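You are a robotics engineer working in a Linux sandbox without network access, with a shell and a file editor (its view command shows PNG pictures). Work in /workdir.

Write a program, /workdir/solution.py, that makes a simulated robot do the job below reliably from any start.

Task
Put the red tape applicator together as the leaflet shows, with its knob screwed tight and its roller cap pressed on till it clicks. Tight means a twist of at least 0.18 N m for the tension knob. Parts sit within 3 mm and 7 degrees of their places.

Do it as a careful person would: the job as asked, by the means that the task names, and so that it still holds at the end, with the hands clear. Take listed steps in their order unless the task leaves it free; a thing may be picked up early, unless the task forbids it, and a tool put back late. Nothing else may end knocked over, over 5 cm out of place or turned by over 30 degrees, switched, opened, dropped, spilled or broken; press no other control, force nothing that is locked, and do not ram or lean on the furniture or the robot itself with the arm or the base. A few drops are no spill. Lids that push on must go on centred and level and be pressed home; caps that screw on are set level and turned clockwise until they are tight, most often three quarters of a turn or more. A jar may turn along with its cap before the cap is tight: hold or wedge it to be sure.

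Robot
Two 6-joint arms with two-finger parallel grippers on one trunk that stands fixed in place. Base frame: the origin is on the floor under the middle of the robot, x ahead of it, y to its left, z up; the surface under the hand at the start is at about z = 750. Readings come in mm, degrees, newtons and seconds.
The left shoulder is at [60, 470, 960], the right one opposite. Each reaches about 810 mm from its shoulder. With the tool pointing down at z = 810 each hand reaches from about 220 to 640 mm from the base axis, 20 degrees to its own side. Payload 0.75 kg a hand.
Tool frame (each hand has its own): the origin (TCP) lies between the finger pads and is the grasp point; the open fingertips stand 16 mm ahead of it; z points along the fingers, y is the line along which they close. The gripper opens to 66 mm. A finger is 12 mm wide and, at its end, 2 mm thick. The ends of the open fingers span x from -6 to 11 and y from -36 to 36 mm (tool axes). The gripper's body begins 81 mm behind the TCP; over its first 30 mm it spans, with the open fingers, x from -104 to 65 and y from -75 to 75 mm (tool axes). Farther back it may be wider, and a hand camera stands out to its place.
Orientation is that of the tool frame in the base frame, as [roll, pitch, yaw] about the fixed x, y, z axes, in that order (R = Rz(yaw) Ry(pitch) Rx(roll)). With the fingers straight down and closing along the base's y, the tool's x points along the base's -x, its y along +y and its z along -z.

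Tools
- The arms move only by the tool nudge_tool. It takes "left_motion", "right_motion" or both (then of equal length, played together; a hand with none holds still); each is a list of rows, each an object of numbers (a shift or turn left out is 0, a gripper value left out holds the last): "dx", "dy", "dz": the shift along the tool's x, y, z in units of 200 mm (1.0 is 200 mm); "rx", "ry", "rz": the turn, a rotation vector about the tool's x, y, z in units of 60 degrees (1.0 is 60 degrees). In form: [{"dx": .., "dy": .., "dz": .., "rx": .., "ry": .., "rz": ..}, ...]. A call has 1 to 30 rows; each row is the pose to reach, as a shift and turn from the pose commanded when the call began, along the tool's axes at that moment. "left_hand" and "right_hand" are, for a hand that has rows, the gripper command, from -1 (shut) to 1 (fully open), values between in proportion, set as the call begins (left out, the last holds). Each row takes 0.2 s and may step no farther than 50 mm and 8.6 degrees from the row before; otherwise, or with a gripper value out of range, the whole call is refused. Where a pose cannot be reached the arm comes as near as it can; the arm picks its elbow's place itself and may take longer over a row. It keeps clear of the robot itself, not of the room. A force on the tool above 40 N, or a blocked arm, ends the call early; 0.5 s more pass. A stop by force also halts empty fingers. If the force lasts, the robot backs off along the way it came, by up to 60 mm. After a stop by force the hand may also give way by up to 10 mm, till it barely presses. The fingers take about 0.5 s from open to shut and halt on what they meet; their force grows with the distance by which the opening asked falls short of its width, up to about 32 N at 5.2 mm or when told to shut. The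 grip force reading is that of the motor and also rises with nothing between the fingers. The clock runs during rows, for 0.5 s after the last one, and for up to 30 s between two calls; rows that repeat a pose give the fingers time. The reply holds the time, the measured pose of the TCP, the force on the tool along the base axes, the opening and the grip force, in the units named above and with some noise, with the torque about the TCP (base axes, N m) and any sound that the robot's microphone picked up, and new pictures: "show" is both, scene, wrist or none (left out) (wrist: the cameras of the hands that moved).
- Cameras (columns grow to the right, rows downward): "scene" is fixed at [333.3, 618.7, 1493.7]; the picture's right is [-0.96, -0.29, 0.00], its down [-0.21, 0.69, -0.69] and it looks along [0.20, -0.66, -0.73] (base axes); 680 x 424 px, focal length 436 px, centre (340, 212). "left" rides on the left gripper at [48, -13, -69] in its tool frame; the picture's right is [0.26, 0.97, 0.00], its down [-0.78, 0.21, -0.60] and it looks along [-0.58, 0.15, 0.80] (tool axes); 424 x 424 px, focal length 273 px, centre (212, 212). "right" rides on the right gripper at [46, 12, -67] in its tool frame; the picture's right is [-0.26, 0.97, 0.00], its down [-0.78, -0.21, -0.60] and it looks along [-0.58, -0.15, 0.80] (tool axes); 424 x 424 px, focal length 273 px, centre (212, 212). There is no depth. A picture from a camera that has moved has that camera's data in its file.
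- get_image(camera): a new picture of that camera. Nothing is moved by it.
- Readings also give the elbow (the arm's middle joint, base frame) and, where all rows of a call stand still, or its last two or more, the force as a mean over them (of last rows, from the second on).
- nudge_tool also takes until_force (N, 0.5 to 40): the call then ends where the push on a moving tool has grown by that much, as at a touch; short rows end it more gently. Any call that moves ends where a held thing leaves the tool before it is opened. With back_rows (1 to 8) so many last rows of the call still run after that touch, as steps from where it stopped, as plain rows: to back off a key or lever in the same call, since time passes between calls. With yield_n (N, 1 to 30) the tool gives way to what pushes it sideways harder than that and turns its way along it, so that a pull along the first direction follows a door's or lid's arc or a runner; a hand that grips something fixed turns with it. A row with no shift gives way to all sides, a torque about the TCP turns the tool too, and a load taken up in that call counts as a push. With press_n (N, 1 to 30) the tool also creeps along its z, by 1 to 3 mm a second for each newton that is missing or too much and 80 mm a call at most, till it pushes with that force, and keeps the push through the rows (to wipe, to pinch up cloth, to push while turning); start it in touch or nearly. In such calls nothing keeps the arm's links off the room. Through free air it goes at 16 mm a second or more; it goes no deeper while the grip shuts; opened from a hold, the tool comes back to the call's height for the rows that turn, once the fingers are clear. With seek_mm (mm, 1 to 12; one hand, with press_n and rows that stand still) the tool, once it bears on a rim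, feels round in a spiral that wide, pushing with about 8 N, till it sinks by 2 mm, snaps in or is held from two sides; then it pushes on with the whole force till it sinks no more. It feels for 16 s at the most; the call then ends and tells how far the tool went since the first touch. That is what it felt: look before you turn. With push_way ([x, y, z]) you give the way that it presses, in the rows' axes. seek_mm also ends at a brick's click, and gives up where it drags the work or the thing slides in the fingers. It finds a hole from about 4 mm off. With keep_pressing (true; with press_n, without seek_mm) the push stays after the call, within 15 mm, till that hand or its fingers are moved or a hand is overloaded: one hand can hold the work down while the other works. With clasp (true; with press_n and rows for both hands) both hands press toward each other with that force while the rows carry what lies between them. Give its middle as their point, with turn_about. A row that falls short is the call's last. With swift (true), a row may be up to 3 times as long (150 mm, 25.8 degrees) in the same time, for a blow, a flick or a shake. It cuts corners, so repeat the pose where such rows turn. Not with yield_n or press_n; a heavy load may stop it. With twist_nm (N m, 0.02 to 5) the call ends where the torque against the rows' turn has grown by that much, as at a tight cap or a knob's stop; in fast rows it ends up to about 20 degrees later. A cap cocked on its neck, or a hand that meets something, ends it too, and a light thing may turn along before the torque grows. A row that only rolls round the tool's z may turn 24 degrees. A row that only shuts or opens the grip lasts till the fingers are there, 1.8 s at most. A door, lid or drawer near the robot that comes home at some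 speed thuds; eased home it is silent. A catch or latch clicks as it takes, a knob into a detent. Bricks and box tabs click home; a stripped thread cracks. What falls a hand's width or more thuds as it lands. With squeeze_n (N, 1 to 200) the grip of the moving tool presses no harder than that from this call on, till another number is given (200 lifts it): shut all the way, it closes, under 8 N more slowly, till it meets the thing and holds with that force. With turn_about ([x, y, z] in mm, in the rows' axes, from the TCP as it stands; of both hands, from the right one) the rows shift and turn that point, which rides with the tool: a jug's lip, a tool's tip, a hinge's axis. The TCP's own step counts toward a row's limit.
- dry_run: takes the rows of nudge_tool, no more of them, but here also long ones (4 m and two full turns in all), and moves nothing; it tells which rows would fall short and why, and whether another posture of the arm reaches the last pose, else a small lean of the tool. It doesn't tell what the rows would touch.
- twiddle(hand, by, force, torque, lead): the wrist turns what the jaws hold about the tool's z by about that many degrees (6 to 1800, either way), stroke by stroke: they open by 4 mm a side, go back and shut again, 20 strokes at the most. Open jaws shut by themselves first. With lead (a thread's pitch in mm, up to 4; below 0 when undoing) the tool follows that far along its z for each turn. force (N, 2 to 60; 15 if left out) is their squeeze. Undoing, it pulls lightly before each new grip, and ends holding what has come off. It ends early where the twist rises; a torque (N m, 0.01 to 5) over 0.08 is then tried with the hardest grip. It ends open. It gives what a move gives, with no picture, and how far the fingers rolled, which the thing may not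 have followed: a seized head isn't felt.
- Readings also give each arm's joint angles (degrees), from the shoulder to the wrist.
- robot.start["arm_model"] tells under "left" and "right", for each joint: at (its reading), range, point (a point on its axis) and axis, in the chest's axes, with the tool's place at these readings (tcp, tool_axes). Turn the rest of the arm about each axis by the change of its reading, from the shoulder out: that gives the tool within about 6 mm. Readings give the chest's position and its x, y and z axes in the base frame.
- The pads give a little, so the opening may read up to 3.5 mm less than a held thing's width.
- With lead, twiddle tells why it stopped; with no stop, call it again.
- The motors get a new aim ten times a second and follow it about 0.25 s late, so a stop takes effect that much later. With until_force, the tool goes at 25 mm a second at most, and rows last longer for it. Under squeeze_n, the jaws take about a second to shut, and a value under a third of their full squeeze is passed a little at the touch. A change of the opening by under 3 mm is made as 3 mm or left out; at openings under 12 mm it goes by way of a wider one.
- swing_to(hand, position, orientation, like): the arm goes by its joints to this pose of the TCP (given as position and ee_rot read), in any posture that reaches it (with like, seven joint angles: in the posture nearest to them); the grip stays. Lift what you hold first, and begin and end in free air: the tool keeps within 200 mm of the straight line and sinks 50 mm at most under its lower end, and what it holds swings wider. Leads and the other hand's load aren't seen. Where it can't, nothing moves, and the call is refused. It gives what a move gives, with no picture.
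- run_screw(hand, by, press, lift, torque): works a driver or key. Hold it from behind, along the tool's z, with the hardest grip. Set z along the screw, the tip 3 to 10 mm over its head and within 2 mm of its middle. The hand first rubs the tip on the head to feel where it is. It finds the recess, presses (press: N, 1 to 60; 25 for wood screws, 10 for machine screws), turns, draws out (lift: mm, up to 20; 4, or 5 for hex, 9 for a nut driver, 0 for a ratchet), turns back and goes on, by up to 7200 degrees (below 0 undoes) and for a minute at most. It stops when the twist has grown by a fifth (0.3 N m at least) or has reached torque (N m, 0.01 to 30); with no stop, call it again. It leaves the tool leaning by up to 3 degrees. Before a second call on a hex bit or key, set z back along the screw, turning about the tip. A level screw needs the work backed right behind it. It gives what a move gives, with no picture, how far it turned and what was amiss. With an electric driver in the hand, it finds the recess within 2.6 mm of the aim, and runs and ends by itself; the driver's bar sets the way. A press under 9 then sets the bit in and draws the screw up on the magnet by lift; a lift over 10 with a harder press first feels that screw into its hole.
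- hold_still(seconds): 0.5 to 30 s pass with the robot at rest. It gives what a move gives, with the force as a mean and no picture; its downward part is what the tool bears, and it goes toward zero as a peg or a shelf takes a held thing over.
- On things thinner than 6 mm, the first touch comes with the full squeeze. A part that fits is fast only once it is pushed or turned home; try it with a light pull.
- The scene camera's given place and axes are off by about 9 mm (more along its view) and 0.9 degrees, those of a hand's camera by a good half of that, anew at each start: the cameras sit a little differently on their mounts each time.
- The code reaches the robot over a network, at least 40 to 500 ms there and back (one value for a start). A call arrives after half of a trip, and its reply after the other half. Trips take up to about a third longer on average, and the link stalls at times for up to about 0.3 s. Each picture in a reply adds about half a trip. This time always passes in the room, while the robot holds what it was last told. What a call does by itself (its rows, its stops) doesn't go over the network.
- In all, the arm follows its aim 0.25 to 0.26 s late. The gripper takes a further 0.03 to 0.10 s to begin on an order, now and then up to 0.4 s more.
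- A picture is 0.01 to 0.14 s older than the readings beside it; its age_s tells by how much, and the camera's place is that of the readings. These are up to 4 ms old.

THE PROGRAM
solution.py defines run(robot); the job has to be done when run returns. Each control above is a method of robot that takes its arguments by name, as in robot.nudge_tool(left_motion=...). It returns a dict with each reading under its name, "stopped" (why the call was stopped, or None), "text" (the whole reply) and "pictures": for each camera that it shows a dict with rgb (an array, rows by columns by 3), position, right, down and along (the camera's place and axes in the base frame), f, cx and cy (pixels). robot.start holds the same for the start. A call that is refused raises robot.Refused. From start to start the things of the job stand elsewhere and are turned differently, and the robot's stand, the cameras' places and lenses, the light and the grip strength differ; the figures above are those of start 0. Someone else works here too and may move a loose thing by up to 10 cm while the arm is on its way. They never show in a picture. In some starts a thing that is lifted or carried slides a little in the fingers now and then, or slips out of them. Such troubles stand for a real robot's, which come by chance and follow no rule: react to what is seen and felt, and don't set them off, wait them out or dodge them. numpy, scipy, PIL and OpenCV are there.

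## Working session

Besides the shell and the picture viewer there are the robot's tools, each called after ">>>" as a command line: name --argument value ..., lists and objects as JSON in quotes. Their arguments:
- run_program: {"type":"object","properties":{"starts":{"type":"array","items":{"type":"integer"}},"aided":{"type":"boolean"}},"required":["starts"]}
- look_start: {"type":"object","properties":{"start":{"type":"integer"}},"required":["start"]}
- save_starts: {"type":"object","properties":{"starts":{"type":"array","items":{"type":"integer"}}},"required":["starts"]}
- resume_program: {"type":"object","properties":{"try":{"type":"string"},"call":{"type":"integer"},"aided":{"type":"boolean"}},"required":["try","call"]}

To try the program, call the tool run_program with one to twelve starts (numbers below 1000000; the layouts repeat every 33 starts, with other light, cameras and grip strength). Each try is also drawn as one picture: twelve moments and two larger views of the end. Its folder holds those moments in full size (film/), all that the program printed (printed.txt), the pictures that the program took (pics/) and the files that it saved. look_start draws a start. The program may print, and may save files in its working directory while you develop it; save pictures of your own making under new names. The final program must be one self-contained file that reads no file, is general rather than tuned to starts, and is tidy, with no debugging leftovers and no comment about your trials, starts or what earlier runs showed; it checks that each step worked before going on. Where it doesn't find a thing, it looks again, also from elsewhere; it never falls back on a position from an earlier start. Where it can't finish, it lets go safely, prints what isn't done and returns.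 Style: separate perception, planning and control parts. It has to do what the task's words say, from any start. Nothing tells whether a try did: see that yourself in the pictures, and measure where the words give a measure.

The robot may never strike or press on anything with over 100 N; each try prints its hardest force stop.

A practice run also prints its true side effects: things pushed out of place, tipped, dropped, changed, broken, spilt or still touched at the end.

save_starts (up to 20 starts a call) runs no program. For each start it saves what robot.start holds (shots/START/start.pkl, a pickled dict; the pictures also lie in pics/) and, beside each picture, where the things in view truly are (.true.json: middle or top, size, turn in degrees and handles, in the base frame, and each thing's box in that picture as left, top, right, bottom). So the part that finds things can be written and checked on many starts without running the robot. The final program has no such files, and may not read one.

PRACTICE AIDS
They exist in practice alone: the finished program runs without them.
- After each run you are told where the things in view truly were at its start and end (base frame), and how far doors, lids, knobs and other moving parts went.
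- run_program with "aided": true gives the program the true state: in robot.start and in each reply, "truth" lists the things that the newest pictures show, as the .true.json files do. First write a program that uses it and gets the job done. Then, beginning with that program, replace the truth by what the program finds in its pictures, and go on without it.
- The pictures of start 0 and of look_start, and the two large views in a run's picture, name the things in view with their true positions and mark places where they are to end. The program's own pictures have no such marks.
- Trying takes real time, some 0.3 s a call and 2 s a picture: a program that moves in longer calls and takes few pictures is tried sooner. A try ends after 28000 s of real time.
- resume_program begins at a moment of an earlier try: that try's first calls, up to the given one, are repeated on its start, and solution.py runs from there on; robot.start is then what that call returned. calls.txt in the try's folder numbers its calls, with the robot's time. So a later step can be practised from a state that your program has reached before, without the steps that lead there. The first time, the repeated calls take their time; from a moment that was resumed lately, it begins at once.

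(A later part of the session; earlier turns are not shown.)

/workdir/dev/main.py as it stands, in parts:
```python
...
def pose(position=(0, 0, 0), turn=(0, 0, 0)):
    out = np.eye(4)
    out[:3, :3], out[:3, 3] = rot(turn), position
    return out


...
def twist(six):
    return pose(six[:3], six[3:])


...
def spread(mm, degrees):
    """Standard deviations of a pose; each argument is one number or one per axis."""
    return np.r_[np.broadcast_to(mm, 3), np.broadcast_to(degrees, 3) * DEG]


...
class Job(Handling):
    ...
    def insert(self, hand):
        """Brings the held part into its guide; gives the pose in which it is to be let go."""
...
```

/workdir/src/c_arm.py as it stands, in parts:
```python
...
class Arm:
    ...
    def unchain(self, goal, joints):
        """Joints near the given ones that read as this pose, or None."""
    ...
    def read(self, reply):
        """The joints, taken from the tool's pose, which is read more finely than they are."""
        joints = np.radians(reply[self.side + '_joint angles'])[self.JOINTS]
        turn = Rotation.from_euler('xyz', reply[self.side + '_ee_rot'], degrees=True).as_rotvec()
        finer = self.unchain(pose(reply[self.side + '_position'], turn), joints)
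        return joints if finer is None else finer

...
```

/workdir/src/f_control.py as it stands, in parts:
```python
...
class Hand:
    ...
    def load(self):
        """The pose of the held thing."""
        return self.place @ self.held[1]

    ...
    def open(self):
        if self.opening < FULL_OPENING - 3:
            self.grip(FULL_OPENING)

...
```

>>> run_program --starts '[25,31,29,21,28,32]' --aided true

```text
start 25: the program ran to its end; ended at 1602 s after 682 calls; force stops 0; side effects: none; picture: runs/032_start25/film.png
truly, at the start (base frame, mm): applicator frame middle [446.0, 124.0, 799.0], turned -90.0 degrees; brake ring middle [279.0, 204.0, 762.0], turned 60.0 degrees; tape hub middle [489.0, 317.0, 784.0], turned 17.0 degrees; parcel tape middle [361.0, 427.0, 782.0], turned -102.0 degrees; press roller middle [554.0, -111.0, 785.0], turned 60.0 degrees; tear bar middle [463.0, -105.0, 792.0], turned -90.0 degrees; palm grip middle [547.0, -27.0, 779.0], turned 91.0 degrees; tension knob middle [358.0, 116.0, 766.0], turned 154.0 degrees; roller cap middle [352.0, -166.0, 765.0], turned -71.0 degrees; applicator board middle [405.0, 130.0, 754.0], turned -90.0 degrees; slotted holder middle [465.0, -105.0, 768.0], turned -90.0 degrees; applicator leaflet middle [729.0, 323.0, 883.0], turned -99.0 degrees
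truly, at the end (base frame, mm): applicator frame middle [370.0, -45.0, 799.0], turned -112.0 degrees; tape hub middle [370.0, -17.0, 795.0], turned -22.0 degrees; parcel tape middle [370.0, -17.0, 796.0], turned -164.0 degrees; press roller middle [359.0, -102.0, 788.0], turned 68.0 degrees; tear bar middle [382.0, -127.0, 791.0], turned -112.0 degrees; palm grip middle [425.0, -43.0, 801.0], turned 68.0 degrees; tension knob middle [369.0, -17.0, 838.0], turned 58.0 degrees; applicator board middle [406.0, 130.0, 754.0], turned -90.0 degrees; marker pen middle [555.0, 625.0, 759.0], turned 7.0 degrees; slotted holder middle [466.0, -105.0, 768.0], turned -90.0 degrees
truly, parts that move: used tissue carton first short base flap turns from 90 (shut) to 0 (open) degrees: -8.8 at the start, -8.8 to -8.8 on the way, -8.8 at the end; flat cup carton first short base flap turns from 90 (shut) to 0 (open) degrees: 0.1 at the start, 0.1 to 0.1 on the way, 0.1 at the end; flat biscuit carton first short base flap turns from 90 (shut) to 0 (open) degrees: 0.1 at the start, 0.1 to 0.1 on the way, 0.1 at the end; flat cup carton second long base flap turns from 90 (shut) to 0 (open) degrees: 0 at the start, 0 to 0 on the way, 0 at the end; flat sock carton first short base flap turns from 90 (shut) to 0 (open) degrees: 0 at the start, 0 to 0 on the way, 0 at the end; used tissue carton first long base flap turns from 90 (shut) to 0 (open) degrees: -9.8 at the start, -9.8 to -9.8 on the way, -9.8 at the end; flat sock carton first long base flap turns from 90 (shut) to 0 (open) degrees: 0 at the start, 0 to 0 on the way, 0 at the end; flat biscuit carton first long base flap turns from 90 (shut) to 0 (open) degrees: 0 at the start, 0 to 0 on the way, 0 at the end
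Setback: something holds the hand up.
Setback: the knob is not where it was.
Setback: the knob is not between the fingers.
Setback: the knob is not where it was.
Setback: the knob is not where it was.
All parts are mounted.

start 31: the program ran to its end; ended at 1351 s after 530 calls; force stops 0; side effects: none; picture: runs/032_start31/film.png
truly, at the start (base frame, mm): applicator frame middle [499.0, 118.0, 799.0], turned 159.0 degrees; brake ring middle [539.0, 383.0, 762.0], turned -85.0 degrees; tape hub middle [557.0, 260.0, 784.0], turned -166.0 degrees; parcel tape middle [395.0, 375.0, 782.0], turned 92.0 degrees; pressure collar middle [338.0, 253.0, 762.0], turned 119.0 degrees; press roller middle [450.0, -100.0, 785.0], turned 132.0 degrees; tear bar middle [513.0, -105.0, 792.0], turned -90.0 degrees; palm grip middle [325.0, -78.0, 779.0], turned 159.0 degrees; tension knob middle [323.0, 127.0, 766.0], turned 162.0 degrees; roller cap middle [382.0, -26.0, 765.0], turned 12.0 degrees; slotted holder middle [515.0, -105.0, 768.0], turned -90.0 degrees; applicator board middle [455.0, 130.0, 754.0], turned -90.0 degrees
truly, at the end (base frame, mm): applicator frame middle [351.0, 54.0, 799.0], turned -126.0 degrees; tape hub middle [358.0, 81.0, 795.0], turned 143.0 degrees; parcel tape middle [357.0, 80.0, 796.0], turned 34.0 degrees; press roller middle [326.0, 1.0, 788.0], turned 156.0 degrees; palm grip middle [405.0, 43.0, 801.0], turned -125.0 degrees; tension knob middle [357.0, 81.0, 838.0], turned 140.0 degrees; applicator board middle [456.0, 130.0, 754.0], turned -90.0 degrees; slotted holder middle [515.0, -105.0, 768.0], turned -90.0 degrees
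truly, parts that move: flat cup carton first short base flap turns from 90 (shut) to 0 (open) degrees: 0.1 at the start, 0.1 to 0.1 on the way, 0.1 at the end; flat cup carton second long base flap turns from 90 (shut) to 0 (open) degrees: 0 at the start, 0 to 0 on the way, 0 at the end; used tissue carton first short base flap turns from 90 (shut) to 0 (open) degrees: -8.8 at the start, -8.8 to -8.8 on the way, -8.8 at the end; flat sock carton second long base flap turns from 90 (shut) to 0 (open) degrees: -0 at the start, -0 to -0 on the way, -0 at the end; flat sock carton first long base flap turns from 90 (shut) to 0 (open) degrees: 0 at the start, 0 to 0 on the way, 0 at the end; used tissue carton first long base flap turns from 90 (shut) to 0 (open) degrees: -9.8 at the start, -9.8 to -9.8 on the way, -9.8 at the end; flat biscuit carton first long base flap turns from 90 (shut) to 0 (open) degrees: 0 at the start, 0 to 0 on the way, 0 at the end; used tissue carton second short base flap turns from 90 (shut) to 0 (open) degrees: -0 at the start, -0 to -0 on the way, -0 at the end
Setback: the grip is not between the fingers.
Setback: the grip cannot be reached.
Setback: the grip cannot be reached.
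Setback: the grip cannot be reached.
Setback: the grip cannot be reached.
Setback: the grip cannot be reached.
Setback: the grip cannot be reached.
Giving up: too many setbacks.
Not mounted: grip.

start 29: the program ran to its end; ended at 1200 s after 479 calls; force stops 0; side effects: none; picture: runs/032_start29/film.png
truly, at the start (base frame, mm): applicator frame middle [505.0, -62.0, 799.0], turned -124.0 degrees; brake ring middle [322.0, -15.0, 762.0], turned -86.0 degrees; tape hub middle [593.0, 112.0, 784.0], turned 148.0 degrees; parcel tape middle [386.0, 293.0, 782.0], turned -123.0 degrees; pressure collar middle [461.0, 131.0, 762.0], turned 133.0 degrees; press roller middle [358.0, -299.0, 785.0], turned 174.0 degrees; tear bar middle [515.0, -305.0, 792.0], turned -91.0 degrees; palm grip middle [548.0, -384.0, 779.0], turned 49.0 degrees; tension knob middle [323.0, 76.0, 766.0], turned 27.0 degrees; roller cap middle [371.0, -257.0, 765.0], turned 67.0 degrees; applicator board middle [459.0, -70.0, 754.0], turned -91.0 degrees; slotted holder middle [516.0, -305.0, 768.0], turned -91.0 degrees
truly, at the end (base frame, mm): applicator frame middle [424.0, 15.0, 799.0], turned -128.0 degrees; tape hub middle [431.0, 42.0, 795.0], turned 143.0 degrees; parcel tape middle [430.0, 42.0, 796.0], turned -160.0 degrees; press roller middle [397.0, -37.0, 788.0], turned -155.0 degrees; tear bar middle [415.0, -66.0, 791.0], turned -128.0 degrees; palm grip middle [477.0, 1.0, 801.0], turned 52.0 degrees; tension knob middle [431.0, 42.0, 838.0], turned 4.0 degrees; roller cap middle [398.0, -37.0, 822.0], turned 88.0 degrees; slotted holder middle [517.0, -306.0, 768.0], turned -91.0 degrees; marker pen middle [605.0, 425.0, 759.0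], turned 7.0 degrees; new tape roll middle [605.0, 515.0, 774.0], turned -90.0 degrees
truly, parts that move: flat cup carton first short base flap turns from 90 (shut) to 0 (open) degrees: 0.1 at the start, 0.1 to 0.1 on the way, 0.1 at the end; used tissue carton first short base flap turns from 90 (shut) to 0 (open) degrees: -8.8 at the start, -8.8 to -8.8 on the way, -8.8 at the end; flat biscuit carton first short base flap turns from 90 (shut) to 0 (open) degrees: 0.1 at the start, 0.1 to 0.1 on the way, 0.1 at the end; used tissue carton second long base flap turns from 90 (shut) to 0 (open) degrees: -0 at the start, -0 to -0 on the way, -0 at the end; flat cup carton second long base flap turns from 90 (shut) to 0 (open) degrees: 0 at the start, 0 to 0 on the way, 0 at the end; flat sock carton second long base flap turns from 90 (shut) to 0 (open) degrees: -0 at the start, -0 to -0 on the way, -0 at the end; flat biscuit carton second long base flap turns from 90 (shut) to 0 (open) degrees: 0 at the start, 0 to 0 on the way, 0 at the end; flat tea carton first short base flap turns from 90 (shut) to 0 (open) degrees: 0.1 at the start, 0.1 to 0.1 on the way, 0.1 at the end
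All parts are mounted.

start 21: the program ran to its end; ended at 1352 s after 564 calls; force stops 0; side effects: none; picture: runs/032_start21/film.png
truly, at the start (base frame, mm): applicator frame middle [606.0, 42.0, 799.0], turned 122.0 degrees; brake ring middle [626.0, 185.0, 762.0], turned 67.0 degrees; tape hub middle [605.0, 271.0, 784.0], turned 13.0 degrees; parcel tape middle [465.0, 305.0, 782.0], turned -90.0 degrees; pressure collar middle [374.0, 343.0, 762.0], turned -23.0 degrees; press roller middle [423.0, -88.0, 785.0], turned 102.0 degrees; tear bar middle [563.0, -205.0, 792.0], turned -90.0 degrees; palm grip middle [455.0, -273.0, 779.0], turned 170.0 degrees; tension knob middle [382.0, 99.0, 766.0], turned -122.0 degrees; roller cap middle [435.0, -197.0, 765.0], turned -65.0 degrees; applicator board middle [505.0, 30.0, 754.0], turned -90.0 degrees; slotted holder middle [565.0, -205.0, 768.0], turned -90.0 degrees
truly, at the end (base frame, mm): applicator frame middle [405.0, 17.0, 799.0], turned -116.0 degrees; tape hub middle [406.0, 45.0, 795.0], turned -28.0 degrees; parcel tape middle [405.0, 45.0, 796.0], turned -125.0 degrees; pressure collar middle [406.0, 45.0, 826.0], turned -47.0 degrees; press roller middle [390.0, -40.0, 788.0], turned 101.0 degrees; tear bar middle [411.0, -64.0, 791.0], turned -116.0 degrees; palm grip middle [459.0, 14.0, 801.0], turned -116.0 degrees; tension knob middle [406.0, 45.0, 838.0], turned -138.0 degrees; roller cap middle [390.0, -40.0, 822.0], turned -51.0 degrees; slotted holder middle [565.0, -205.0, 768.0], turned -90.0 degrees
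truly, parts that move: flat cup carton first short base flap turns from 90 (shut) to 0 (open) degrees: 0.1 at the start, 0.1 to 0.1 on the way, 0.1 at the end; flat cup carton second long base flap turns from 90 (shut) to 0 (open) degrees: 0 at the start, 0 to 0 on the way, 0 at the end; flat sock carton second long base flap turns from 90 (shut) to 0 (open) degrees: -0 at the start, -0 to -0 on the way, -0 at the end; used tissue carton first short base flap turns from 90 (shut) to 0 (open) degrees: -8.8 at the start, -8.8 to -8.8 on the way, -8.8 at the end; flat sock carton first long base flap turns from 90 (shut) to 0 (open) degrees: 0 at the start, 0 to 0 on the way, 0 at the end; flat biscuit carton first long base flap turns from 90 (shut) to 0 (open) degrees: 0 at the start, 0 to 0 on the way, 0 at the end; used tissue carton first long base flap turns from 90 (shut) to 0 (open) degrees: -9.8 at the start, -9.8 to -9.8 on the way, -9.8 at the end; flat cup carton first long base flap turns from 90 (shut) to 0 (open) degrees: 0 at the start, 0 to 0 on the way, 0 at the end
Setback: something holds the hand up.
All parts are mounted.

start 28: the program ran to its end; ended at 1419 s after 615 calls; force stops 0; side effects: none; picture: runs/032_start28/film.png
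truly, at the start (base frame, mm): applicator frame middle [613.0, 48.0, 799.0], turned -29.0 degrees; brake ring middle [367.0, 243.0, 762.0], turned -125.0 degrees; tape hub middle [621.0, 227.0, 784.0], turned 132.0 degrees; parcel tape middle [466.0, 274.0, 782.0], turned 105.0 degrees; pressure collar middle [379.0, 83.0, 762.0], turned -90.0 degrees; press roller middle [378.0, -78.0, 785.0], turned 82.0 degrees; tear bar middle [563.0, -205.0, 792.0], turned -90.0 degrees; palm grip middle [668.0, -194.0, 779.0], turned 157.0 degrees; tension knob middle [474.0, 88.0, 766.0], turned 64.0 degrees; roller cap middle [424.0, -177.0, 765.0], turned 107.0 degrees; applicator board middle [505.0, 30.0, 754.0], turned -90.0 degrees; slotted holder middle [565.0, -205.0, 768.0], turned -90.0 degrees
truly, at the end (base frame, mm): applicator frame middle [405.0, 0.0, 799.0], turned -123.0 degrees; tape hub middle [410.0, 28.0, 795.0], turned 56.0 degrees; parcel tape middle [410.0, 28.0, 796.0], turned 62.0 degrees; tension knob middle [409.0, 28.0, 838.0], turned 68.0 degrees; slotted holder middle [565.0, -205.0, 768.0], turned -90.0 degrees
truly, parts that move: flat cup carton first short base flap turns from 90 (shut) to 0 (open) degrees: 0.1 at the start, 0.1 to 0.1 on the way, 0.1 at the end; flat cup carton second long base flap turns from 90 (shut) to 0 (open) degrees: 0 at the start, 0 to 0 on the way, 0 at the end; used tissue carton first short base flap turns from 90 (shut) to 0 (open) degrees: -8.8 at the start, -8.8 to -8.8 on the way, -8.8 at the end; flat biscuit carton second long base flap turns from 90 (shut) to 0 (open) degrees: 0 at the start, 0 to 0 on the way, 0 at the end; flat sock carton second long base flap turns from 90 (shut) to 0 (open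) degrees: -0 at the start, -0 to -0 on the way, -0 at the end; flat sock carton first long base flap turns from 90 (shut) to 0 (open) degrees: 0 at the start, 0 to 0 on the way, 0 at the end; flat biscuit carton first long base flap turns from 90 (shut) to 0 (open) degrees: 0 at the start, 0 to 0 on the way, 0 at the end; used tissue carton first long base flap turns from 90 (shut) to 0 (open) degrees: -9.8 at the start, -9.8 to -9.8 on the way, -9.8 at the end
Setback: the hub is not between the fingers.
Setback: something holds the hand up.
All parts are mounted.

start 32: the program ran to its end; ended at 1491 s after 633 calls; force stops 0; side effects: none; picture: runs/032_start32/film.png
truly, at the start (base frame, mm): applicator frame middle [470.0, 96.0, 799.0], turned 97.0 degrees; brake ring middle [301.0, 178.0, 762.0], turned 3.0 degrees; tape hub middle [418.0, 272.0, 784.0], turned -32.0 degrees; parcel tape middle [300.0, 421.0, 782.0], turned -164.0 degrees; pressure collar middle [465.0, 384.0, 762.0], turned 62.0 degrees; press roller middle [584.0, -91.0, 785.0], turned 134.0 degrees; tear bar middle [491.0, -126.0, 792.0], turned -88.0 degrees; palm grip middle [357.0, -203.0, 779.0], turned -137.0 degrees; tension knob middle [310.0, 93.0, 766.0], turned 105.0 degrees; roller cap middle [390.0, -29.0, 765.0], turned -28.0 degrees; applicator board middle [425.0, 107.0, 754.0], turned -88.0 degrees; slotted holder middle [492.0, -126.0, 768.0], turned -88.0 degrees
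truly, at the end (base frame, mm): applicator frame middle [360.0, -37.0, 799.0], turned -108.0 degrees; tape hub middle [357.0, -9.0, 795.0], turned -109.0 degrees; parcel tape middle [357.0, -9.0, 796.0], turned 147.0 degrees; pressure collar middle [357.0, -9.0, 826.0], turned -7.0 degrees; press roller middle [353.0, -94.0, 788.0], turned 145.0 degrees; tear bar middle [378.0, -117.0, 791.0], turned -108.0 degrees; tension knob middle [357.0, -9.0, 838.0], turned 48.0 degrees; roller cap middle [352.0, -94.0, 822.0], turned -27.0 degrees; marker pen middle [555.0, 575.0, 759.0], turned 7.0 degrees; applicator board middle [426.0, 107.0, 754.0], turned -88.0 degrees; new tape roll middle [555.0, 665.0, 774.0], turned -90.0 degrees
truly, parts that move: flat cup carton first short base flap turns from 90 (shut) to 0 (open) degrees: 0.1 at the start, 0.1 to 0.1 on the way, 0.1 at the end; used tissue carton first short base flap turns from 90 (shut) to 0 (open) degrees: -8.8 at the start, -8.8 to -8.8 on the way, -8.8 at the end; flat sock carton first short base flap turns from 90 (shut) to 0 (open) degrees: 0 at the start, 0 to 0 on the way, 0 at the end; flat biscuit carton first short base flap turns from 90 (shut) to 0 (open) degrees: 0.1 at the start, 0.1 to 0.1 on the way, 0.1 at the end; flat cup carton second long base flap turns from 90 (shut) to 0 (open) degrees: 0 at the start, 0 to 0 on the way, 0 at the end; flat sock carton second long base flap turns from 90 (shut) to 0 (open) degrees: -0 at the start, -0 to -0 on the way, -0 at the end; used tissue carton second long base flap turns from 90 (shut) to 0 (open) degrees: -0 at the start, -0 to -0 on the way, -0 at the end; flat biscuit carton second long base flap turns from 90 (shut) to 0 (open) degrees: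 0 at the start, 0 to 0 on the way, 0 at the end
Setback: the knob is not where it was.
All parts are mounted.
```

```bash
cd /workdir; for s in 25 21 28 32; do echo == $s; grep -n -B7 "SETBACK" runs/032_start$s/out.txt | cut -c1-190 | head -60; done
```

```text
== 25
182-305    knob [0.7 0.4 0.2] 2.44 0.95 0.87 T[309 -19 830 y-84 t0] T[321 -45 758 y-89 t0]
183-306    settle [-0.1 0.3 -0.3]
184-309    stopped: stopped in row 23 (left hand): the torque grew by the amount asked; the commanded pose is now the measured one
185-309    turn 5.60 -66.09 -0.26 [313.7 -18.2 830.2] 30.80 (-7.10 14.50 0.80)
186-313    knob [0.5 0.6 0.1] -0.86 0.95 0.83 T[310 -18 830 y95 t0] T[321 -44 758 y-90 t0]
187-314    settle [0.9 2.0 0.3]
188-315    settle [0.7 -0.0 7.8]
189:315 SETBACK something holds the hand up
--
210-353    tight 98.81 0.28 [322.6 -14.6 827.5] 30.80 (0.30 -1.60 5.30)
211-354    tight 95.36 0.27 [323.0 -14.2 827.4] 30.80 (-6.90 12.80 0.60)
212-355    tight 92.60 0.26 [322.9 -14.0 827.4] 31.20 (-5.00 10.60 2.80)
213-356    tight 89.48 0.21 [323.0 -13.9 827.4] 31.20 (-6.20 10.30 0.90)
214-357    tight 86.76 0.17 [322.9 -13.9 827.3] 31.20 (-4.70 9.90 1.30)
215-358    tight 83.36 0.13 [323.0 -13.9 827.3] 30.80 (-5.10 9.30 1.30)
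216-362    knob [0.2 0.2 0.4] -8.14 0.22 0.22 T[320 -14 830 y82 t0] T[329 -40 758 y-95 t0]
217:362 SETBACK the knob is not where it was
--
223-370    brace 7.03 25.62 [42.4 28.6 116.0 61.4 20.3 34.1]
224-370    brace 5.45 33.16 [41.0 28.9 118.9 84.2 21.0 10.4]
225-373    settle [-1.0 -0.1 -1.2]
226-376   braced [67.0 26.7 5.7] [3.6 2.6 7.7] (-7.30 -5.90 12.50)
227-381    knob [0.9 1.5 -0.2] -8.33 0.96 0.86 T[323 -13 830 y84 t0] T[333 -39 758 y-92 t0]
228-382    settle [0.2 0.6 2.0]
229-385    stopped: stopped in row 17 (left hand): the held thing left the tool; the commanded pose is now the measured one
230:385 SETBACK the knob is not between the fingers
--
244-401   braced [68.2 26.2 7.1] [3.2 1.5 6.2] (-7.20 -5.40 11.30)
245-407    knob [-0.0 0.5 -0.1] -10.38 0.94 0.84 T[333 -28 830 y82 t0] T[343 -54 758 y-93 t0]
246-408    settle [0.9 1.0 1.4]
247-409    settle [-0.5 -0.4 -1.1]
248-412    stopped: stopped in row 6 (left hand): the torque grew by the amount asked; the commanded pose is now the measured one
249-412    turn 6.20 65.47 -0.25 [341.7 -26.3 830.0] 29.60 (3.30 -4.60 1.00)
250-416    knob [0.0 0.6 -1.2] -5.16 0.27 0.22 T[340 -26 830 y79 t0] T[349 -52 758 y-96 t0]
251:416 SETBACK the knob is not where it was
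--
278-458    tight 103.22 0.04 [351.2 -24.8 827.9] 30.40 (-1.10 1.80 3.80)
279-462    knob [1.6 -1.3 0.2] -14.37 0.91 0.84 T[348 -25 830 y74 t0] T[355 -52 758 y-99 t0]
280-463    settle [-0.4 1.8 0.6]
281-464    settle [0.3 -0.8 0.0]
282-467    stopped: stopped in row 5 (left hand): the torque grew by the amount asked; the commanded pose is now the measured one
283-467    turn 6.36 92.64 -0.26 [356.3 -20.4 829.8] 29.60 (-10.90 17.60 -3.40)
284-471    knob [0.1 -0.5 1.5] -12.70 0.33 0.30 T[351 -20 830 y71 t0] T[357 -48 758 y-101 t0]
285:471 SETBACK the knob is not where it was
== 21
229-376    knob [-1.2 0.3 0.0] 1.54 0.91 0.84 T[397 42 830 y-13 t0] T[395 14 758 y-117 t0]
230-377    settle [0.4 -0.6 0.1]
231-380    stopped: stopped in row 15 (left hand): the torque grew by the amount asked; the commanded pose is now the measured one
232-380    turn 5.71 1.66 -0.27 [397.6 42.7 830.0] 29.80 (8.60 -10.00 4.60)
233-384    knob [-0.3 0.0 0.1] 3.13 0.91 0.85 T[396 42 830 y-123 t0] T[395 14 758 y-117 t0]
234-385    settle [0.3 0.1 6.0]
235-386    settle [0.9 -3.1 7.1]
236:386 SETBACK something holds the hand up
== 28
76-156    settle [-0.2 0.2 1.1]
77-157   glance hub [0.1 0.0 0.2] 402 0.94 0.95
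78-158    settle [0.3 0.6 -0.4]
79-159   gripped [0.1 0.3 0.3] 20.60
80-161   in hand [-0.1 -0.1 -0.5] [-0.2 -0.1 -0.0] 399 0.95 0.86 20.60
81-161 ck put_on
82-162    stopped: stopped in row 9 (left hand): the held thing left the tool; the commanded pose is now the measured one
83:162 SETBACK the hub is not between the fingers
--
242-399    knob [4.4 -0.7 0.8] 13.46 0.83 0.79 T[396 27 830 y72 t0] T[391 0 758 y-124 t0]
243-400    settle [-0.1 0.2 0.8]
244-403    stopped: stopped in row 3 (left hand): the torque grew by the amount asked; the commanded pose is now the measured one
245-403    turn 6.06 136.68 -0.17 [395.3 27.9 829.2] 30.20 (-2.60 3.00 -1.40)
246-407    knob [0.7 -0.5 0.6] 10.18 0.94 0.88 T[397 27 830 y79 t0] T[395 -1 758 y-117 t0]
247-408    settle [-1.3 -0.5 1.4]
248-409    settle [-0.6 -1.4 7.8]
249:409 SETBACK something holds the hand up
== 32
232-392    tight 102.79 0.15 [322.9 -11.2 829.7] 30.80 (-3.50 6.50 3.70)
233-393    tight 99.62 0.10 [322.8 -11.2 829.6] 30.60 (-8.70 14.80 1.50)
234-397    knob [3.8 -0.3 0.4] -15.61 0.94 0.82 T[328 -10 830 y66 t0] T[337 -37 758 y-95 t0]
235-398    settle [0.6 -0.4 1.3]
236-401    stopped: stopped in row 6 (left hand): the torque grew by the amount asked; the commanded pose is now the measured one
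237-401    turn 6.09 83.22 -0.33 [328.3 -10.0 828.2] 29.70 (1.30 -1.80 0.50)
238-405    knob [0.0 -1.0 0.9] -11.41 0.13 0.16 T[336 -9 830 y59 t0] T[342 -36 758 y-101 t0]
239:405 SETBACK the knob is not where it was
```

```bash
cd /workdir; grep -n -A45 "MOUNT grip" runs/032_start31/out.txt | cut -c1-190 | head -60
```

```text
325:500 MOUNT grip
326-500  take grip right tilt 14.00 price 3.82 [321.7 -78.7 758.0]
327-503   seen grip ([321.6 -80.7 758.1] 159.82 169 0.84 0.78) T[326 -79 758 y160 t0]
328-506    settle [-0.1 -0.0 -0.9]
329-507   glance grip [0.1 0.5 -0.4] 229 0.78 0.77
330-508    settle [-1.0 -0.8 -1.1]
331-509    settle [-0.7 1.6 -1.6]
332-511   gripped [1.3 -0.4 0.3] 12.20
333-513   in hand [-0.2 -0.4 0.1] [-0.0 0.1 0.4] 173 0.86 0.73 12.20
334-513 ck put_on
335-516   in hand [0.0 1.2 0.4] [1.0 0.2 4.6] 174 0.77 0.67 12.00
336-516   seen frame ([348.1 52.6 758.2] -126.07 180 0.83 0.86) T[351 54 758 y-126 t0]
337-518    stopped: stopped in row 3 (right hand): the held thing left the tool; the commanded pose is now the measured one
338-518 SETBACK the grip is not between the fingers
339-518 ck run
340:520 MOUNT grip
341-523   search grip [398.8 39.5 758.0] [399.9 40.2 759.6] T[405 43 780 y-125 t0]
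342-523 SETBACK the grip cannot be reached
343-523 ck run
344:524 MOUNT grip
345-524 SETBACK the grip cannot be reached
346-524 ck run
347:525 MOUNT grip
348-525 SETBACK the grip cannot be reached
349-525 ck run
350:526 MOUNT grip
351-526 SETBACK the grip cannot be reached
352-526 ck run
353:527 MOUNT grip
354-527 SETBACK the grip cannot be reached
355-527 ck run
356:528 MOUNT grip
357-528 SETBACK the grip cannot be reached
358-528 ck run
359-530 end t 1350.60
```

```bash
cd /workdir; cat dev/rec.py | head -50; cat dev/rep.py; python3 - <<'E'
import pickle,numpy as np
L=pickle.load(open('runs/032_start21/log.pkl','rb'))
for i in range(374,392):
    n,a,r=L[i][:3]
    m=a.get('left_motion')
    print(i,n,len(m) if m else None, m and {k:round(v*(200 if k[0]=='d' else 60),1) for k,v in m[-1].items()},{k:v for k,v in a.items() if 'motion' not in k}, np.round(r['left_position'],1), r['left_wrist_force'], r['left_gripper_width'])
E
```

```text
"""dev: wraps the robot and records all replies"""
import pickle, sys, numpy as np
NAMES={'applicator frame':'frame','brake ring':'ring','tape hub':'hub','parcel tape':'tape','pressure collar':'collar','tension knob':'knob','press roller':'roller','roller cap':'cap','tear bar':'bar','palm grip':'grip','slotted holder':'holder','applicator board':'board'}
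class Rec:
    def __init__(s,r):
        s._r=r; s.Refused=r.Refused; s.start=r.start; s.log=[('start',{},r.start)]; s.truth={}; s.up(r.start); s.tag=''
    def up(s,r):
        for t in r.get('truth') or []:
            if t['name'] in NAMES: s.truth[NAMES[t['name']]]=t
        r['known']=dict(s.truth)
    def __getattr__(s,n):
        f=getattr(s._r,n)
        def g(**k):
            r=f(**k); s.up(r); r['tag']=s.tag; s.log.append((n,k,r)); return r
        return g
    def save(s,f='log.pkl'): pickle.dump(s.log,open(f,'wb'))
import pickle,sys,numpy as np
L=pickle.load(open(f'/workdir/runs/{sys.argv[1]}/log.pkl','rb'))
for i in map(int,sys.argv[2:]):
    n,k,r=L[i]; print(i,n,{a:(len(b) if isinstance(b,list) else b) for a,b in k.items()}); print(r['text'][:int(__import__('os').environ.get('N',900))])
374 nudge_tool 13 {'dx': 0.1, 'dy': 0.1, 'dz': -0.0, 'rx': 0.1, 'ry': -0.0, 'rz': 111.4} {} [393.   44.1 849.1] [0.1, -0.5, -3.6] 65.7
375 nudge_tool 5 {'dx': -4.0, 'dy': -6.8, 'dz': -6.6, 'rx': 0.5, 'ry': 0.5, 'rz': 7.8} {} [397.3  45.7 852.3] [-2.1, 0.7, -4.3] 65.7
376 nudge_tool 1 {'dx': 0.0, 'dy': 0.0, 'dz': 0.0, 'rx': 0.0, 'ry': 0.0, 'rz': 0.0} {'show': 'wrist'} [397.5  45.6 852.7] [-1.8, 0.9, -5.1] 65.7
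377 nudge_tool 2 {'dx': 2.0, 'dy': 5.4, 'dz': 3.9, 'rx': -0.6, 'ry': -0.2, 'rz': -1.6} {'left_hand': 0.2727272727272727} [397.5  46.3 851.3] [11.9, -13.9, -2.6] 41.9
378 nudge_tool 3 {'dx': 0.0, 'dy': 0.0, 'dz': 0.0, 'rx': 0.0, 'ry': 0.0, 'rz': 0.0} {'left_hand': -1.0} [397.5  46.4 851.5] [9.2, -10.4, 0.4] 29.8
379 nudge_tool 3 {'dx': -1.6, 'dy': 3.0, 'dz': 18.0, 'rx': -1.5, 'ry': -0.6, 'rz': -0.0} {} [397.5  46.4 851.4] [0.9, 0.8, 6.7] 29.8
380 nudge_tool 30 {'dx': 4.9, 'dy': -0.3, 'dz': -14.2, 'rx': 0.4, 'ry': 1.8, 'rz': -119.6} {'twist_nm': 0.12} [398.4  40.5 851.2] [8.6, -10.0, 4.6] 29.8
381 nudge_tool 3 {'dx': 0.0, 'dy': -0.0, 'dz': 0.0, 'rx': 0.0, 'ry': 0.0, 'rz': 0.0} {'left_hand': 1.0} [398.5  40.  850.7] [1.2, -2.7, -1.4] 65.7
382 nudge_tool 6 {'dx': -0.1, 'dy': 0.1, 'dz': 0.0, 'rx': -0.1, 'ry': 0.0, 'rz': -118.5} {} [397.9  42.3 850. ] [-4.8, 4.6, -1.6] 65.7
383 nudge_tool 3 {'dx': -6.8, 'dy': 1.6, 'dz': 0.2, 'rx': -0.2, 'ry': -0.5, 'rz': -2.1} {} [396.8  45.6 845.9] [10.1, -12.5, -1.9] 65.7
384 nudge_tool 1 {'dx': 0.0, 'dy': -0.0, 'dz': 0.0, 'rx': 0.0, 'ry': 0.0, 'rz': 0.0} {'show': 'wrist'} [396.9  45.7 845.9] [9.3, -12.8, -1.4] 65.7
385 nudge_tool 3 {'dx': 1.2, 'dy': 1.2, 'dz': -0.1, 'rx': -0.0, 'ry': 0.0, 'rz': -3.0} {'left_hand': 0.2727272727272727} [396.8  45.8 845.1] [6.7, -9.3, -2.9] 41.9
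386 nudge_tool 10 {'dx': -2.7, 'dy': 1.8, 'dz': 10.5, 'rx': -1.3, 'ry': -0.9, 'rz': -0.0} {} [396.3  48.8 844. ] [-9.3, 10.7, 0.1] 41.9
387 nudge_tool 3 {'dx': 0.0, 'dy': 0.0, 'dz': 0.0, 'rx': 0.0, 'ry': 0.0, 'rz': 0.0} {'left_hand': 0.5727272727272728} [397.1  48.6 843.3] [6.4, -8.0, 1.5] 51.8
388 nudge_tool 11 {'dx': -0.3, 'dy': -1.1, 'dz': -81.2, 'rx': 0.9, 'ry': 0.5, 'rz': -0.6} {} [398.1  49.3 912.2] [-1.7, 1.9, -4.8] 51.8
389 nudge_tool None None {'right_hand': -0.696969696969697} [398.2  49.1 912.7] [0.7, -1.2, -4.7] 51.8
390 nudge_tool 24 {'dx': -326.8, 'dy': 205.1, 'dz': -82.7, 'rx': -0.2, 'ry': -0.2, 'rz': 75.0} {} [ 283.1  414.6 1006.9] [6.1, -2.4, 2.5] 51.8
391 nudge_tool None None {} [ 282.6  414.9 1006.5] [4.7, -2.3, 1.5] 51.8
```

```bash
cd /workdir; cat > dev/t50.py <<'E'
import sys,pickle,numpy as np
sys.path.insert(0,'/workdir/dev'); import main; from main import *
np.set_printoptions(precision=2,suppress=True,linewidth=200)
run_,lo,hi=sys.argv[1],int(sys.argv[2]),int(sys.argv[3])
L=pickle.load(open(f'runs/{run_}/log.pkl','rb'))
arm=Arm(L[0][2],'left'); 
def P(r): return pose(r['left_position'],Rotation.from_euler('xyz',r['left_ee_rot'],degrees=True).as_rotvec())
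cmd=P(L[0][2])
for i in range(1,hi):
    n,a,r=L[i][:3]; m=a.get('left_motion')
    if not m: continue
    row=m[-1]; cmd=cmd@twist(np.array([row[k] for k in('dx','dy','dz','rx','ry','rz')])*spread(200,60))
    if r['stopped']: cmd=P(r)
    j=arm.read(r); c=arm.unchain(cmd,j)
    load=np.clip(np.sin(j[1]),-0.3,0.8); sag=np.array([0,-0.72-0.9*load,-0.52,0,0,0]); fr=np.array([0.24,0.48+0.45*load,0.38,0.15,0.08,0.18])
    if i>=lo: print(i,len(m),'STOP' if r['stopped'] else '',(c-j)/DEG,'way',((c-j)/DEG-sag)/fr, 'z',r['left_position'][2])
E
python3 dev/t50.py 032_start21 5 12; python3 dev/t50.py 032_start21 368 402
```

```text
5 1  [-0.37 -0.53  1.06  0.03 -0.94  0.06] way [ -1.55   0.95   4.17   0.2  -11.75   0.32] z 1004.4
6 10  [-0.2  -1.55  0.77 -0.35 -0.47  0.14] way [-0.82 -0.44  3.4  -2.31 -5.83  0.75] z 1011.8
7 1  [-0.14 -1.4   0.6  -0.45 -0.25  0.18] way [-0.58 -0.23  2.94 -2.97 -3.07  1.02] z 1012.3
8 11  [-0.15 -1.32  0.75 -0.7  -0.32  0.15] way [-0.64 -0.19  3.34 -4.7  -4.04  0.81] z 1009.9
9 1  [-0.14 -1.31  0.76 -0.7  -0.34  0.16] way [-0.6  -0.19  3.38 -4.68 -4.26  0.87] z 1010.0
10 18  [ 0.94 -0.19  0.03 -0.49  0.31  0.42] way [ 3.92  0.75  1.46 -3.24  3.9   2.35] z 1008.2
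11 1  [ 0.93 -0.18  0.   -0.49  0.33  0.42] way [ 3.89  0.8   1.37 -3.25  4.12  2.31] z 1008.1
368 10  [ 0.35  0.07  0.76  0.24 -0.2  -0.06] way [ 1.45  1.79  3.36  1.62 -2.55 -0.33] z 848.2
369 10  [ 0.07  0.13  0.53  0.24 -0.04  0.01] way [ 0.27  1.87  2.75  1.58 -0.5   0.06] z 850.9
370 3  [0.06 0.12 0.46 0.24 0.04 0.  ] way [0.24 1.84 2.58 1.57 0.54 0.03] z 850.4
371 3  [ 0.06  0.31  0.69  0.24 -0.38  0.  ] way [ 0.25  2.09  3.17  1.58 -4.73  0.02] z 850.4
372 30  [-0.01 -1.26  0.53  0.33 -0.21 -0.79] way [-0.03  0.11  2.77  2.2  -2.61 -4.4 ] z 849.1
373 3  [-0.02 -1.21  0.36  0.36  0.2  -0.71] way [-0.08  0.17  2.31  2.43  2.44 -3.95] z 848.7
374 13  [-0.01 -1.13  0.28  0.29 -0.26  0.59] way [-0.06  0.28  2.09  1.94 -3.24  3.3 ] z 849.1
375 5  [-0.22 -1.18 -0.28  0.09 -0.16 -0.33] way [-0.9   0.22  0.64  0.61 -2.06 -1.86] z 852.3
376 1  [-0.22 -1.12 -0.3   0.13 -0.1  -0.35] way [-0.92  0.28  0.58  0.87 -1.29 -1.94] z 852.7
377 2  [ 0.2  -1.34  0.59  0.24 -0.18  0.22] way [ 0.84  0.01  2.93  1.58 -2.28  1.23] z 851.3
378 3  [ 0.21 -1.31  0.58  0.24 -0.19  0.23] way [ 0.87  0.05  2.88  1.58 -2.44  1.26] z 851.5
379 3  [ 0.21  0.56  0.66  0.28 -0.46  0.2 ] way [ 0.86  2.4   3.1   1.88 -5.71  1.11] z 851.4
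380 30 STOP [0. 0. 0. 0. 0. 0.] way [0.   1.7  1.37 0.   0.   0.  ] z 851.2
381 3  [ 0.01  0.03 -0.16 -0.1   0.34 -0.16] way [ 0.04  1.74  0.94 -0.65  4.23 -0.88] z 850.7
382 6  [ 0.04  0.1  -0.43  0.08  0.03 -0.44] way [ 0.15  1.83  0.24  0.51  0.37 -2.42] z 850.0
383 3  [-0.27 -0.61  0.15 -0.2   0.07 -0.19] way [-1.13  0.94  1.76 -1.32  0.86 -1.08] z 845.9
384 1  [-0.29 -0.65  0.23 -0.11 -0.02 -0.24] way [-1.2   0.89  1.96 -0.73 -0.26 -1.31] z 845.9
385 3  [-0.1  -0.72  0.18 -0.15  0.15 -0.05] way [-0.43  0.8   1.84 -0.98  1.88 -0.27] z 845.1
386 10  [-0.06  0.32  0.1  -0.12 -0.21 -0.31] way [-0.24  2.1   1.64 -0.8  -2.64 -1.7 ] z 844.0
387 3  [-0.07  0.32 -0.03  0.06  0.16 -0.26] way [-0.29  2.1   1.3   0.4   2.04 -1.45] z 843.3
388 11  [-0.13 -0.94 -0.12 -0.04 -0.34 -0.29] way [-0.56  0.51  1.06 -0.28 -4.21 -1.64] z 912.2
390 24  [ 0.08  1.1  -1.15 -1.06  0.31 -0.15] way [ 0.32  4.48 -1.65 -7.06  3.81 -0.84] z 1006.9
400 3  [ 0.26  1.32 -1.52 -0.86  0.4  -0.1 ] way [ 1.07  5.12 -2.62 -5.74  5.05 -0.55] z 1005.9
401 26  [ 0.36  0.55 -0.42 -0.08  0.13 -1.06] way [ 1.5   2.39  0.26 -0.52  1.68 -5.91] z 867.5
```

```bash
cd /workdir; sed -n '150,330p' runs/032_start25/out.txt | grep -v "brace " | cut -c1-120 | awk '/tight/{printf "%s ", $4; last=1; next} {if(last) print ""; last=0; print}' | head -110
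```

```text
229    feel 0 (-0.45 -0.21 -3.68) (-0.20 4.10 5.60)
231    turn 0 -135.30 0.18 [307.7 -18.1 836.9] 31.20 (2.20 -5.80 -1.60)
235    knob [0.0 -0.2 0.2] -0.97 0.95 0.87 T[304 -18 837 y-3 t0] T[316 -43 758 y-88 t0]
236    settle [0.9 1.5 -0.0]
237    settle [0.7 -0.0 -0.4]
240    turn 0.35 -133.73 0.21 [307.3 -18.2 836.5] 30.00 (3.00 -5.70 -3.30)
244    knob [0.5 0.1 0.0] -18.78 0.92 0.82 T[304 -18 836 y125 t0] T[317 -43 758 y-88 t0]
245    settle [1.2 0.3 -0.7]
246    settle [0.8 -0.7 1.6]
247    settle [-0.2 0.3 -1.2]
250    turn 1.01 -133.86 0.16 [307.6 -18.1 836.0] 29.60 (-1.40 2.80 -4.20)
254    knob [0.7 -0.6 0.2] 2.31 0.97 0.88 T[305 -18 835 y-91 t0] T[317 -44 758 y-88 t0]
255    settle [-0.6 2.1 -1.1]
256    settle [-0.2 -1.6 -0.7]
257    settle [-0.9 -0.3 0.2]
260    turn 1.62 -131.20 0.14 [309.3 -18.8 833.6] 30.40 (7.70 -15.20 -0.20)
264    knob [0.6 -0.2 0.1] -2.74 0.95 0.85 T[306 -19 835 y29 t0] T[318 -44 758 y-88 t0]
265    settle [0.9 0.5 0.9]
266    settle [0.2 0.4 -1.4]
269    turn 2.28 -133.58 0.16 [310.6 -19.2 834.4] 30.80 (4.90 -8.70 -0.70)
273    knob [0.4 -0.2 0.2] 2.58 0.91 0.85 T[306 -19 834 y150 t0] T[318 -44 758 y-88 t0]
274    settle [-0.2 -0.5 0.1]
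277    turn 2.95 -130.59 0.18 [310.3 -18.9 832.9] 30.00 (3.30 -8.10 -2.10)
281    knob [0.6 -0.0 0.2] 3.32 0.88 0.84 T[307 -19 833 y-88 t0] T[319 -44 758 y-89 t0]
282    settle [-0.7 -0.0 -0.3]
285    turn 3.61 -127.26 0.10 [311.4 -19.4 832.2] 30.00 (7.70 -16.50 -1.40)
289    knob [1.2 -0.2 -0.0] -3.81 0.95 0.87 T[308 -19 832 y31 t0] T[320 -45 758 y-89 t0]
290    settle [0.6 -0.6 -0.3]
293    turn 4.28 -130.80 0.15 [311.8 -19.4 830.9] 31.20 (7.00 -15.90 0.00)
297    knob [0.3 -0.3 0.4] 1.35 0.95 0.88 T[308 -19 831 y152 t0] T[320 -45 758 y-89 t0]
298    settle [-0.0 -0.2 0.2]
301    turn 4.94 -129.05 0.13 [313.3 -19.4 830.5] 29.60 (7.90 -16.70 -0.10)
305    knob [0.7 0.4 0.2] 2.44 0.95 0.87 T[309 -19 830 y-84 t0] T[321 -45 758 y-89 t0]
306    settle [-0.1 0.3 -0.3]
309    stopped: stopped in row 23 (left hand): the torque grew by the amount asked; the commanded pose is now the measur
309    turn 5.60 -66.09 -0.26 [313.7 -18.2 830.2] 30.80 (-7.10 14.50 0.80)
313    knob [0.5 0.6 0.1] -0.86 0.95 0.83 T[310 -18 830 y95 t0] T[321 -44 758 y-90 t0]
314    settle [0.9 2.0 0.3]
315    settle [0.7 -0.0 7.8]
315 SETBACK something holds the hand up
315 ck run
320 MOUNT knob
324   seen frame ([324.7 -43.7 758.6] -88.55 381 0.84 0.78) T[322 -44 758 y-88 t0]
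328    settle [-0.3 -1.2 0.2]
331   braced [65.0 26.1 6.7] [2.9 4.9 8.6] (-6.80 -7.20 15.10)
337    knob [0.7 0.6 -0.3] 0.78 0.87 0.82 T[310 -18 830 y97 t0] T[322 -43 758 y-88 t0]
338    settle [1.6 0.8 0.5]
339    settle [0.2 -0.5 0.1]
342    stopped: stopped in row 7 (left hand): the torque grew by the amount asked; the commanded pose is now the measure
342    turn 6.10 76.50 -0.31 [315.6 -16.5 829.0] 29.60 (0.90 -1.90 0.70)
346    knob [4.5 2.3 0.1] -3.07 0.88 0.79 T[314 -16 830 y87 t0] T[326 -42 758 y-90 t0]
347    settle [3.0 1.2 1.1]
348    settle [0.2 -0.6 6.9]
349    settle [-0.6 0.5 1.7]
0.18 0.28 0.27 0.26 0.21 0.17 0.13 
362    knob [0.2 0.2 0.4] -8.14 0.22 0.22 T[320 -14 830 y82 t0] T[329 -40 758 y-95 t0]
362 SETBACK the knob is not where it was
362 ck run
366 MOUNT knob
370   seen frame ([335.1 -41.2 758.6] -93.34 366 0.81 0.78) T[332 -41 758 y-93 t0]
373    settle [-1.0 -0.1 -1.2]
376   braced [67.0 26.7 5.7] [3.6 2.6 7.7] (-7.30 -5.90 12.50)
381    knob [0.9 1.5 -0.2] -8.33 0.96 0.86 T[323 -13 830 y84 t0] T[333 -39 758 y-92 t0]
382    settle [0.2 0.6 2.0]
385    stopped: stopped in row 17 (left hand): the held thing left the tool; the commanded pose is now the measured one
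385 SETBACK the knob is not between the fingers
385 ck run
390 MOUNT knob
393   seen frame ([346.3 -54.9 758.5] -93.85 373 0.83 0.76) T[343 -55 758 y-94 t0]
397    settle [0.7 1.3 1.2]
398    settle [-0.5 -2.0 -0.3]
399    settle [-0.8 1.0 -0.9]
401   braced [68.2 26.2 7.1] [3.2 1.5 6.2] (-7.20 -5.40 11.30)
407    knob [-0.0 0.5 -0.1] -10.38 0.94 0.84 T[333 -28 830 y82 t0] T[343 -54 758 y-93 t0]
408    settle [0.9 1.0 1.4]
409    settle [-0.5 -0.4 -1.1]
412    stopped: stopped in row 6 (left hand): the torque grew by the amount asked; the commanded pose is now the measure
412    turn 6.20 65.47 -0.25 [341.7 -26.3 830.0] 29.60 (3.30 -4.60 1.00)
416    knob [0.0 0.6 -1.2] -5.16 0.27 0.22 T[340 -26 830 y79 t0] T[349 -52 758 y-96 t0]
416 SETBACK the knob is not where it was
416 ck run
420 MOUNT knob
424   seen frame ([353.9 -52.3 758.7] -94.82 365 0.81 0.70) T[350 -52 758 y-95 t0]
428    settle [-2.0 -1.0 -0.9]
429    settle [0.5 -0.0 -0.6]
432   braced [64.8 26.1 6.8] [3.4 4.7 8.7] (-6.60 -7.20 13.80)
437    knob [0.8 0.8 -0.0] 2.15 0.97 0.88 T[342 -25 830 y81 t0] T[351 -51 758 y-94 t0]
438    settle [1.2 2.7 0.1]
439    settle [0.7 -0.5 1.6]
442    stopped: stopped in row 5 (left hand): the torque grew by the amount asked; the commanded pose is now the measure
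442    turn 6.29 100.49 -0.47 [349.5 -24.0 828.1] 29.60 (5.60 -8.50 2.50)
446    knob [4.4 1.5 -0.1] -8.17 0.93 0.83 T[346 -23 830 y78 t0] T[355 -50 758 y-97 t0]
447    settle [0.5 -1.9 8.4]
448    settle [-0.1 -1.3 2.4]
449    settle [-0.7 -0.5 0.5]
0.19 0.21 0.19 0.18 0.15 0.08 0.04 
462    knob [1.6 -1.3 0.2] -14.37 0.91 0.84 T[348 -25 830 y74 t0] T[355 -52 758 y-99 t0]
463    settle [-0.4 1.8 0.6]
464    settle [0.3 -0.8 0.0]
467    stopped: stopped in row 5 (left hand): the torque grew by the amount asked; the commanded pose is now the measure
467    turn 6.36 92.64 -0.26 [356.3 -20.4 829.8] 29.60 (-10.90 17.60 -3.40)
471    knob [0.1 -0.5 1.5] -12.70 0.33 0.30 T[351 -20 830 y71 t0] T[357 -48 758 y-101 t0]
471 SETBACK the knob is not where it was
471 ck run
475 MOUNT knob
479   seen frame ([362.1 -48.3 758.5] -100.52 363 0.77 0.75) T[359 -48 758 y-100 t0]
483    settle [0.3 -0.6 -0.9]
486   braced [65.5 24.7 6.6] [2.3 4.0 8.6] (-5.60 -5.80 12.40)
491    knob [0.6 1.0 0.1] -1.88 0.95 0.82 T[353 -20 830 y73 t0] T[359 -47 758 y-100 t0]
492    settle [1.9 2.4 2.2]
```

```bash
cd /workdir; sed -n '195,275p' runs/032_start32/out.txt | grep -v "brace " | cut -c1-120 | awk '/tight/{printf "%s ", $4; last=1; next} {if(last) print ""; last=0; print}' | head -60; python3 - <<'E'
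import pickle
for s in (25,32,21,28,29,31):
    L=pickle.load(open(f'/workdir/runs/032_start{s}/log.pkl','rb'))
    print(s,max(r[2]['left_grasp_force'] for r in L))
E
```

```text
324    settle [0.9 1.3 -0.1]
328    turn 3.67 -127.80 0.12 [313.3 -12.1 831.5] 30.80 (6.70 -14.50 -0.70)
332    knob [0.2 0.4 0.4] -0.19 0.93 0.84 T[317 -12 832 y-28 t0] T[329 -37 758 y-88 t0]
333    settle [0.7 -1.0 0.8]
334    settle [-0.0 -0.5 -0.8]
337    turn 4.34 -127.11 0.12 [313.6 -11.6 831.6] 29.70 (4.40 -9.10 -0.20)
341    knob [0.6 0.0 0.2] 0.41 0.91 0.82 T[317 -11 831 y94 t0] T[329 -37 758 y-89 t0]
342    settle [0.9 0.4 0.7]
343    settle [-0.8 0.5 -1.0]
346    turn 5.00 -126.09 0.09 [314.8 -11.8 830.7] 30.60 (7.30 -15.70 0.30)
350    knob [0.8 -0.1 0.5] -1.06 0.87 0.78 T[318 -12 830 y-147 t0] T[330 -37 758 y-89 t0]
351    settle [-0.3 -0.4 -0.2]
354    stopped: stopped in row 20 (left hand): the torque grew by the amount asked; the commanded pose is now the measur
354    turn 5.67 -35.65 -0.36 [314.5 -13.3 830.2] 29.70 (-4.60 8.40 -2.10)
358    knob [1.0 0.3 0.6] 12.67 0.86 0.77 T[319 -11 830 y79 t0] T[331 -37 758 y-89 t0]
359    settle [1.2 -0.3 8.0]
360    settle [-0.2 1.5 -0.1]
361    settle [0.5 -0.6 1.7]
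0.27 0.27 0.18 0.19 0.17 0.13 
373    knob [2.1 0.8 0.7] -15.70 0.92 0.79 T[321 -10 830 y75 t0] T[332 -36 758 y-91 t0]
374    settle [0.2 -1.8 2.5]
375    settle [-0.3 -0.4 1.7]
378    stopped: stopped in row 2 (left hand): the torque grew by the amount asked; the commanded pose is now the measure
378    turn 6.08 93.05 -0.23 [320.7 -9.9 828.5] 30.10 (6.20 -8.90 3.60)
382    knob [2.9 0.1 0.2] -6.11 0.98 0.86 T[324 -10 830 y69 t0] T[334 -36 758 y-93 t0]
383    settle [6.1 -0.3 8.9]
384    settle [0.6 1.1 0.9]
385    settle [-0.1 0.1 0.2]
0.24 0.27 0.27 0.24 0.15 0.10 
397    knob [3.8 -0.3 0.4] -15.61 0.94 0.82 T[328 -10 830 y66 t0] T[337 -37 758 y-95 t0]
398    settle [0.6 -0.4 1.3]
401    stopped: stopped in row 6 (left hand): the torque grew by the amount asked; the commanded pose is now the measure
401    turn 6.09 83.22 -0.33 [328.3 -10.0 828.2] 29.70 (1.30 -1.80 0.50)
405    knob [0.0 -1.0 0.9] -11.41 0.13 0.16 T[336 -9 830 y59 t0] T[342 -36 758 y-101 t0]
405 SETBACK the knob is not where it was
405 ck run
409 MOUNT knob
413   seen frame ([340.3 -37.5 757.7] -100.31 335 0.94 0.91) T[344 -37 758 y-100 t0]
417    settle [0.6 -0.5 -0.8]
419   braced [68.0 23.5 7.3] [0.9 1.8 6.3] (-7.30 -7.10 12.20)
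424    knob [0.4 0.5 0.5] 8.13 0.90 0.81 T[338 -9 830 y61 t0] T[345 -36 758 y-99 t0]
425    settle [-0.4 -1.0 -1.3]
426    settle [-1.1 1.1 0.7]
427    settle [0.0 1.0 -0.4]
430    stopped: stopped in row 3 (left hand): the torque grew by the amount asked; the commanded pose is now the measure
430    turn 6.17 121.02 -0.39 [334.2 -10.8 829.8] 29.70 (-5.20 8.30 -1.50)
434    knob [1.1 0.3 0.5] -14.06 0.95 0.84 T[339 -8 830 y59 t0] T[346 -36 758 y-99 t0]
435    settle [-2.6 -2.6 9.2]
436    settle [1.1 -1.2 4.4]
437    settle [-1.0 1.5 -2.1]
0.31 0.29 0.26 0.19 0.19 
449    knob [4.3 0.7 0.3] -19.88 0.97 0.85 T[344 -8 830 y56 t0] T[349 -35 758 y-102 t0]
450    settle [-1.2 -1.2 -0.1]
451    settle [-1.0 1.0 -1.7]
452    settle [0.6 -1.0 1.1]
455    stopped: stopped in row 2 (left hand): the torque grew by the amount asked; the commanded pose is now the measure
455    turn 6.22 102.49 -0.27 [339.1 -8.5 828.5] 30.80 (4.50 -6.90 0.20)
459    knob [0.6 0.5 0.4] 7.10 0.92 0.81 T[344 -8 830 y63 t0] T[353 -34 758 y-95 t0]
460    settle [1.1 -1.7 8.2]
461    settle [-0.0 0.0 2.0]
25 20.9
32 23.7
21 27.9
28 22.7
29 33.8
31 30.0
```

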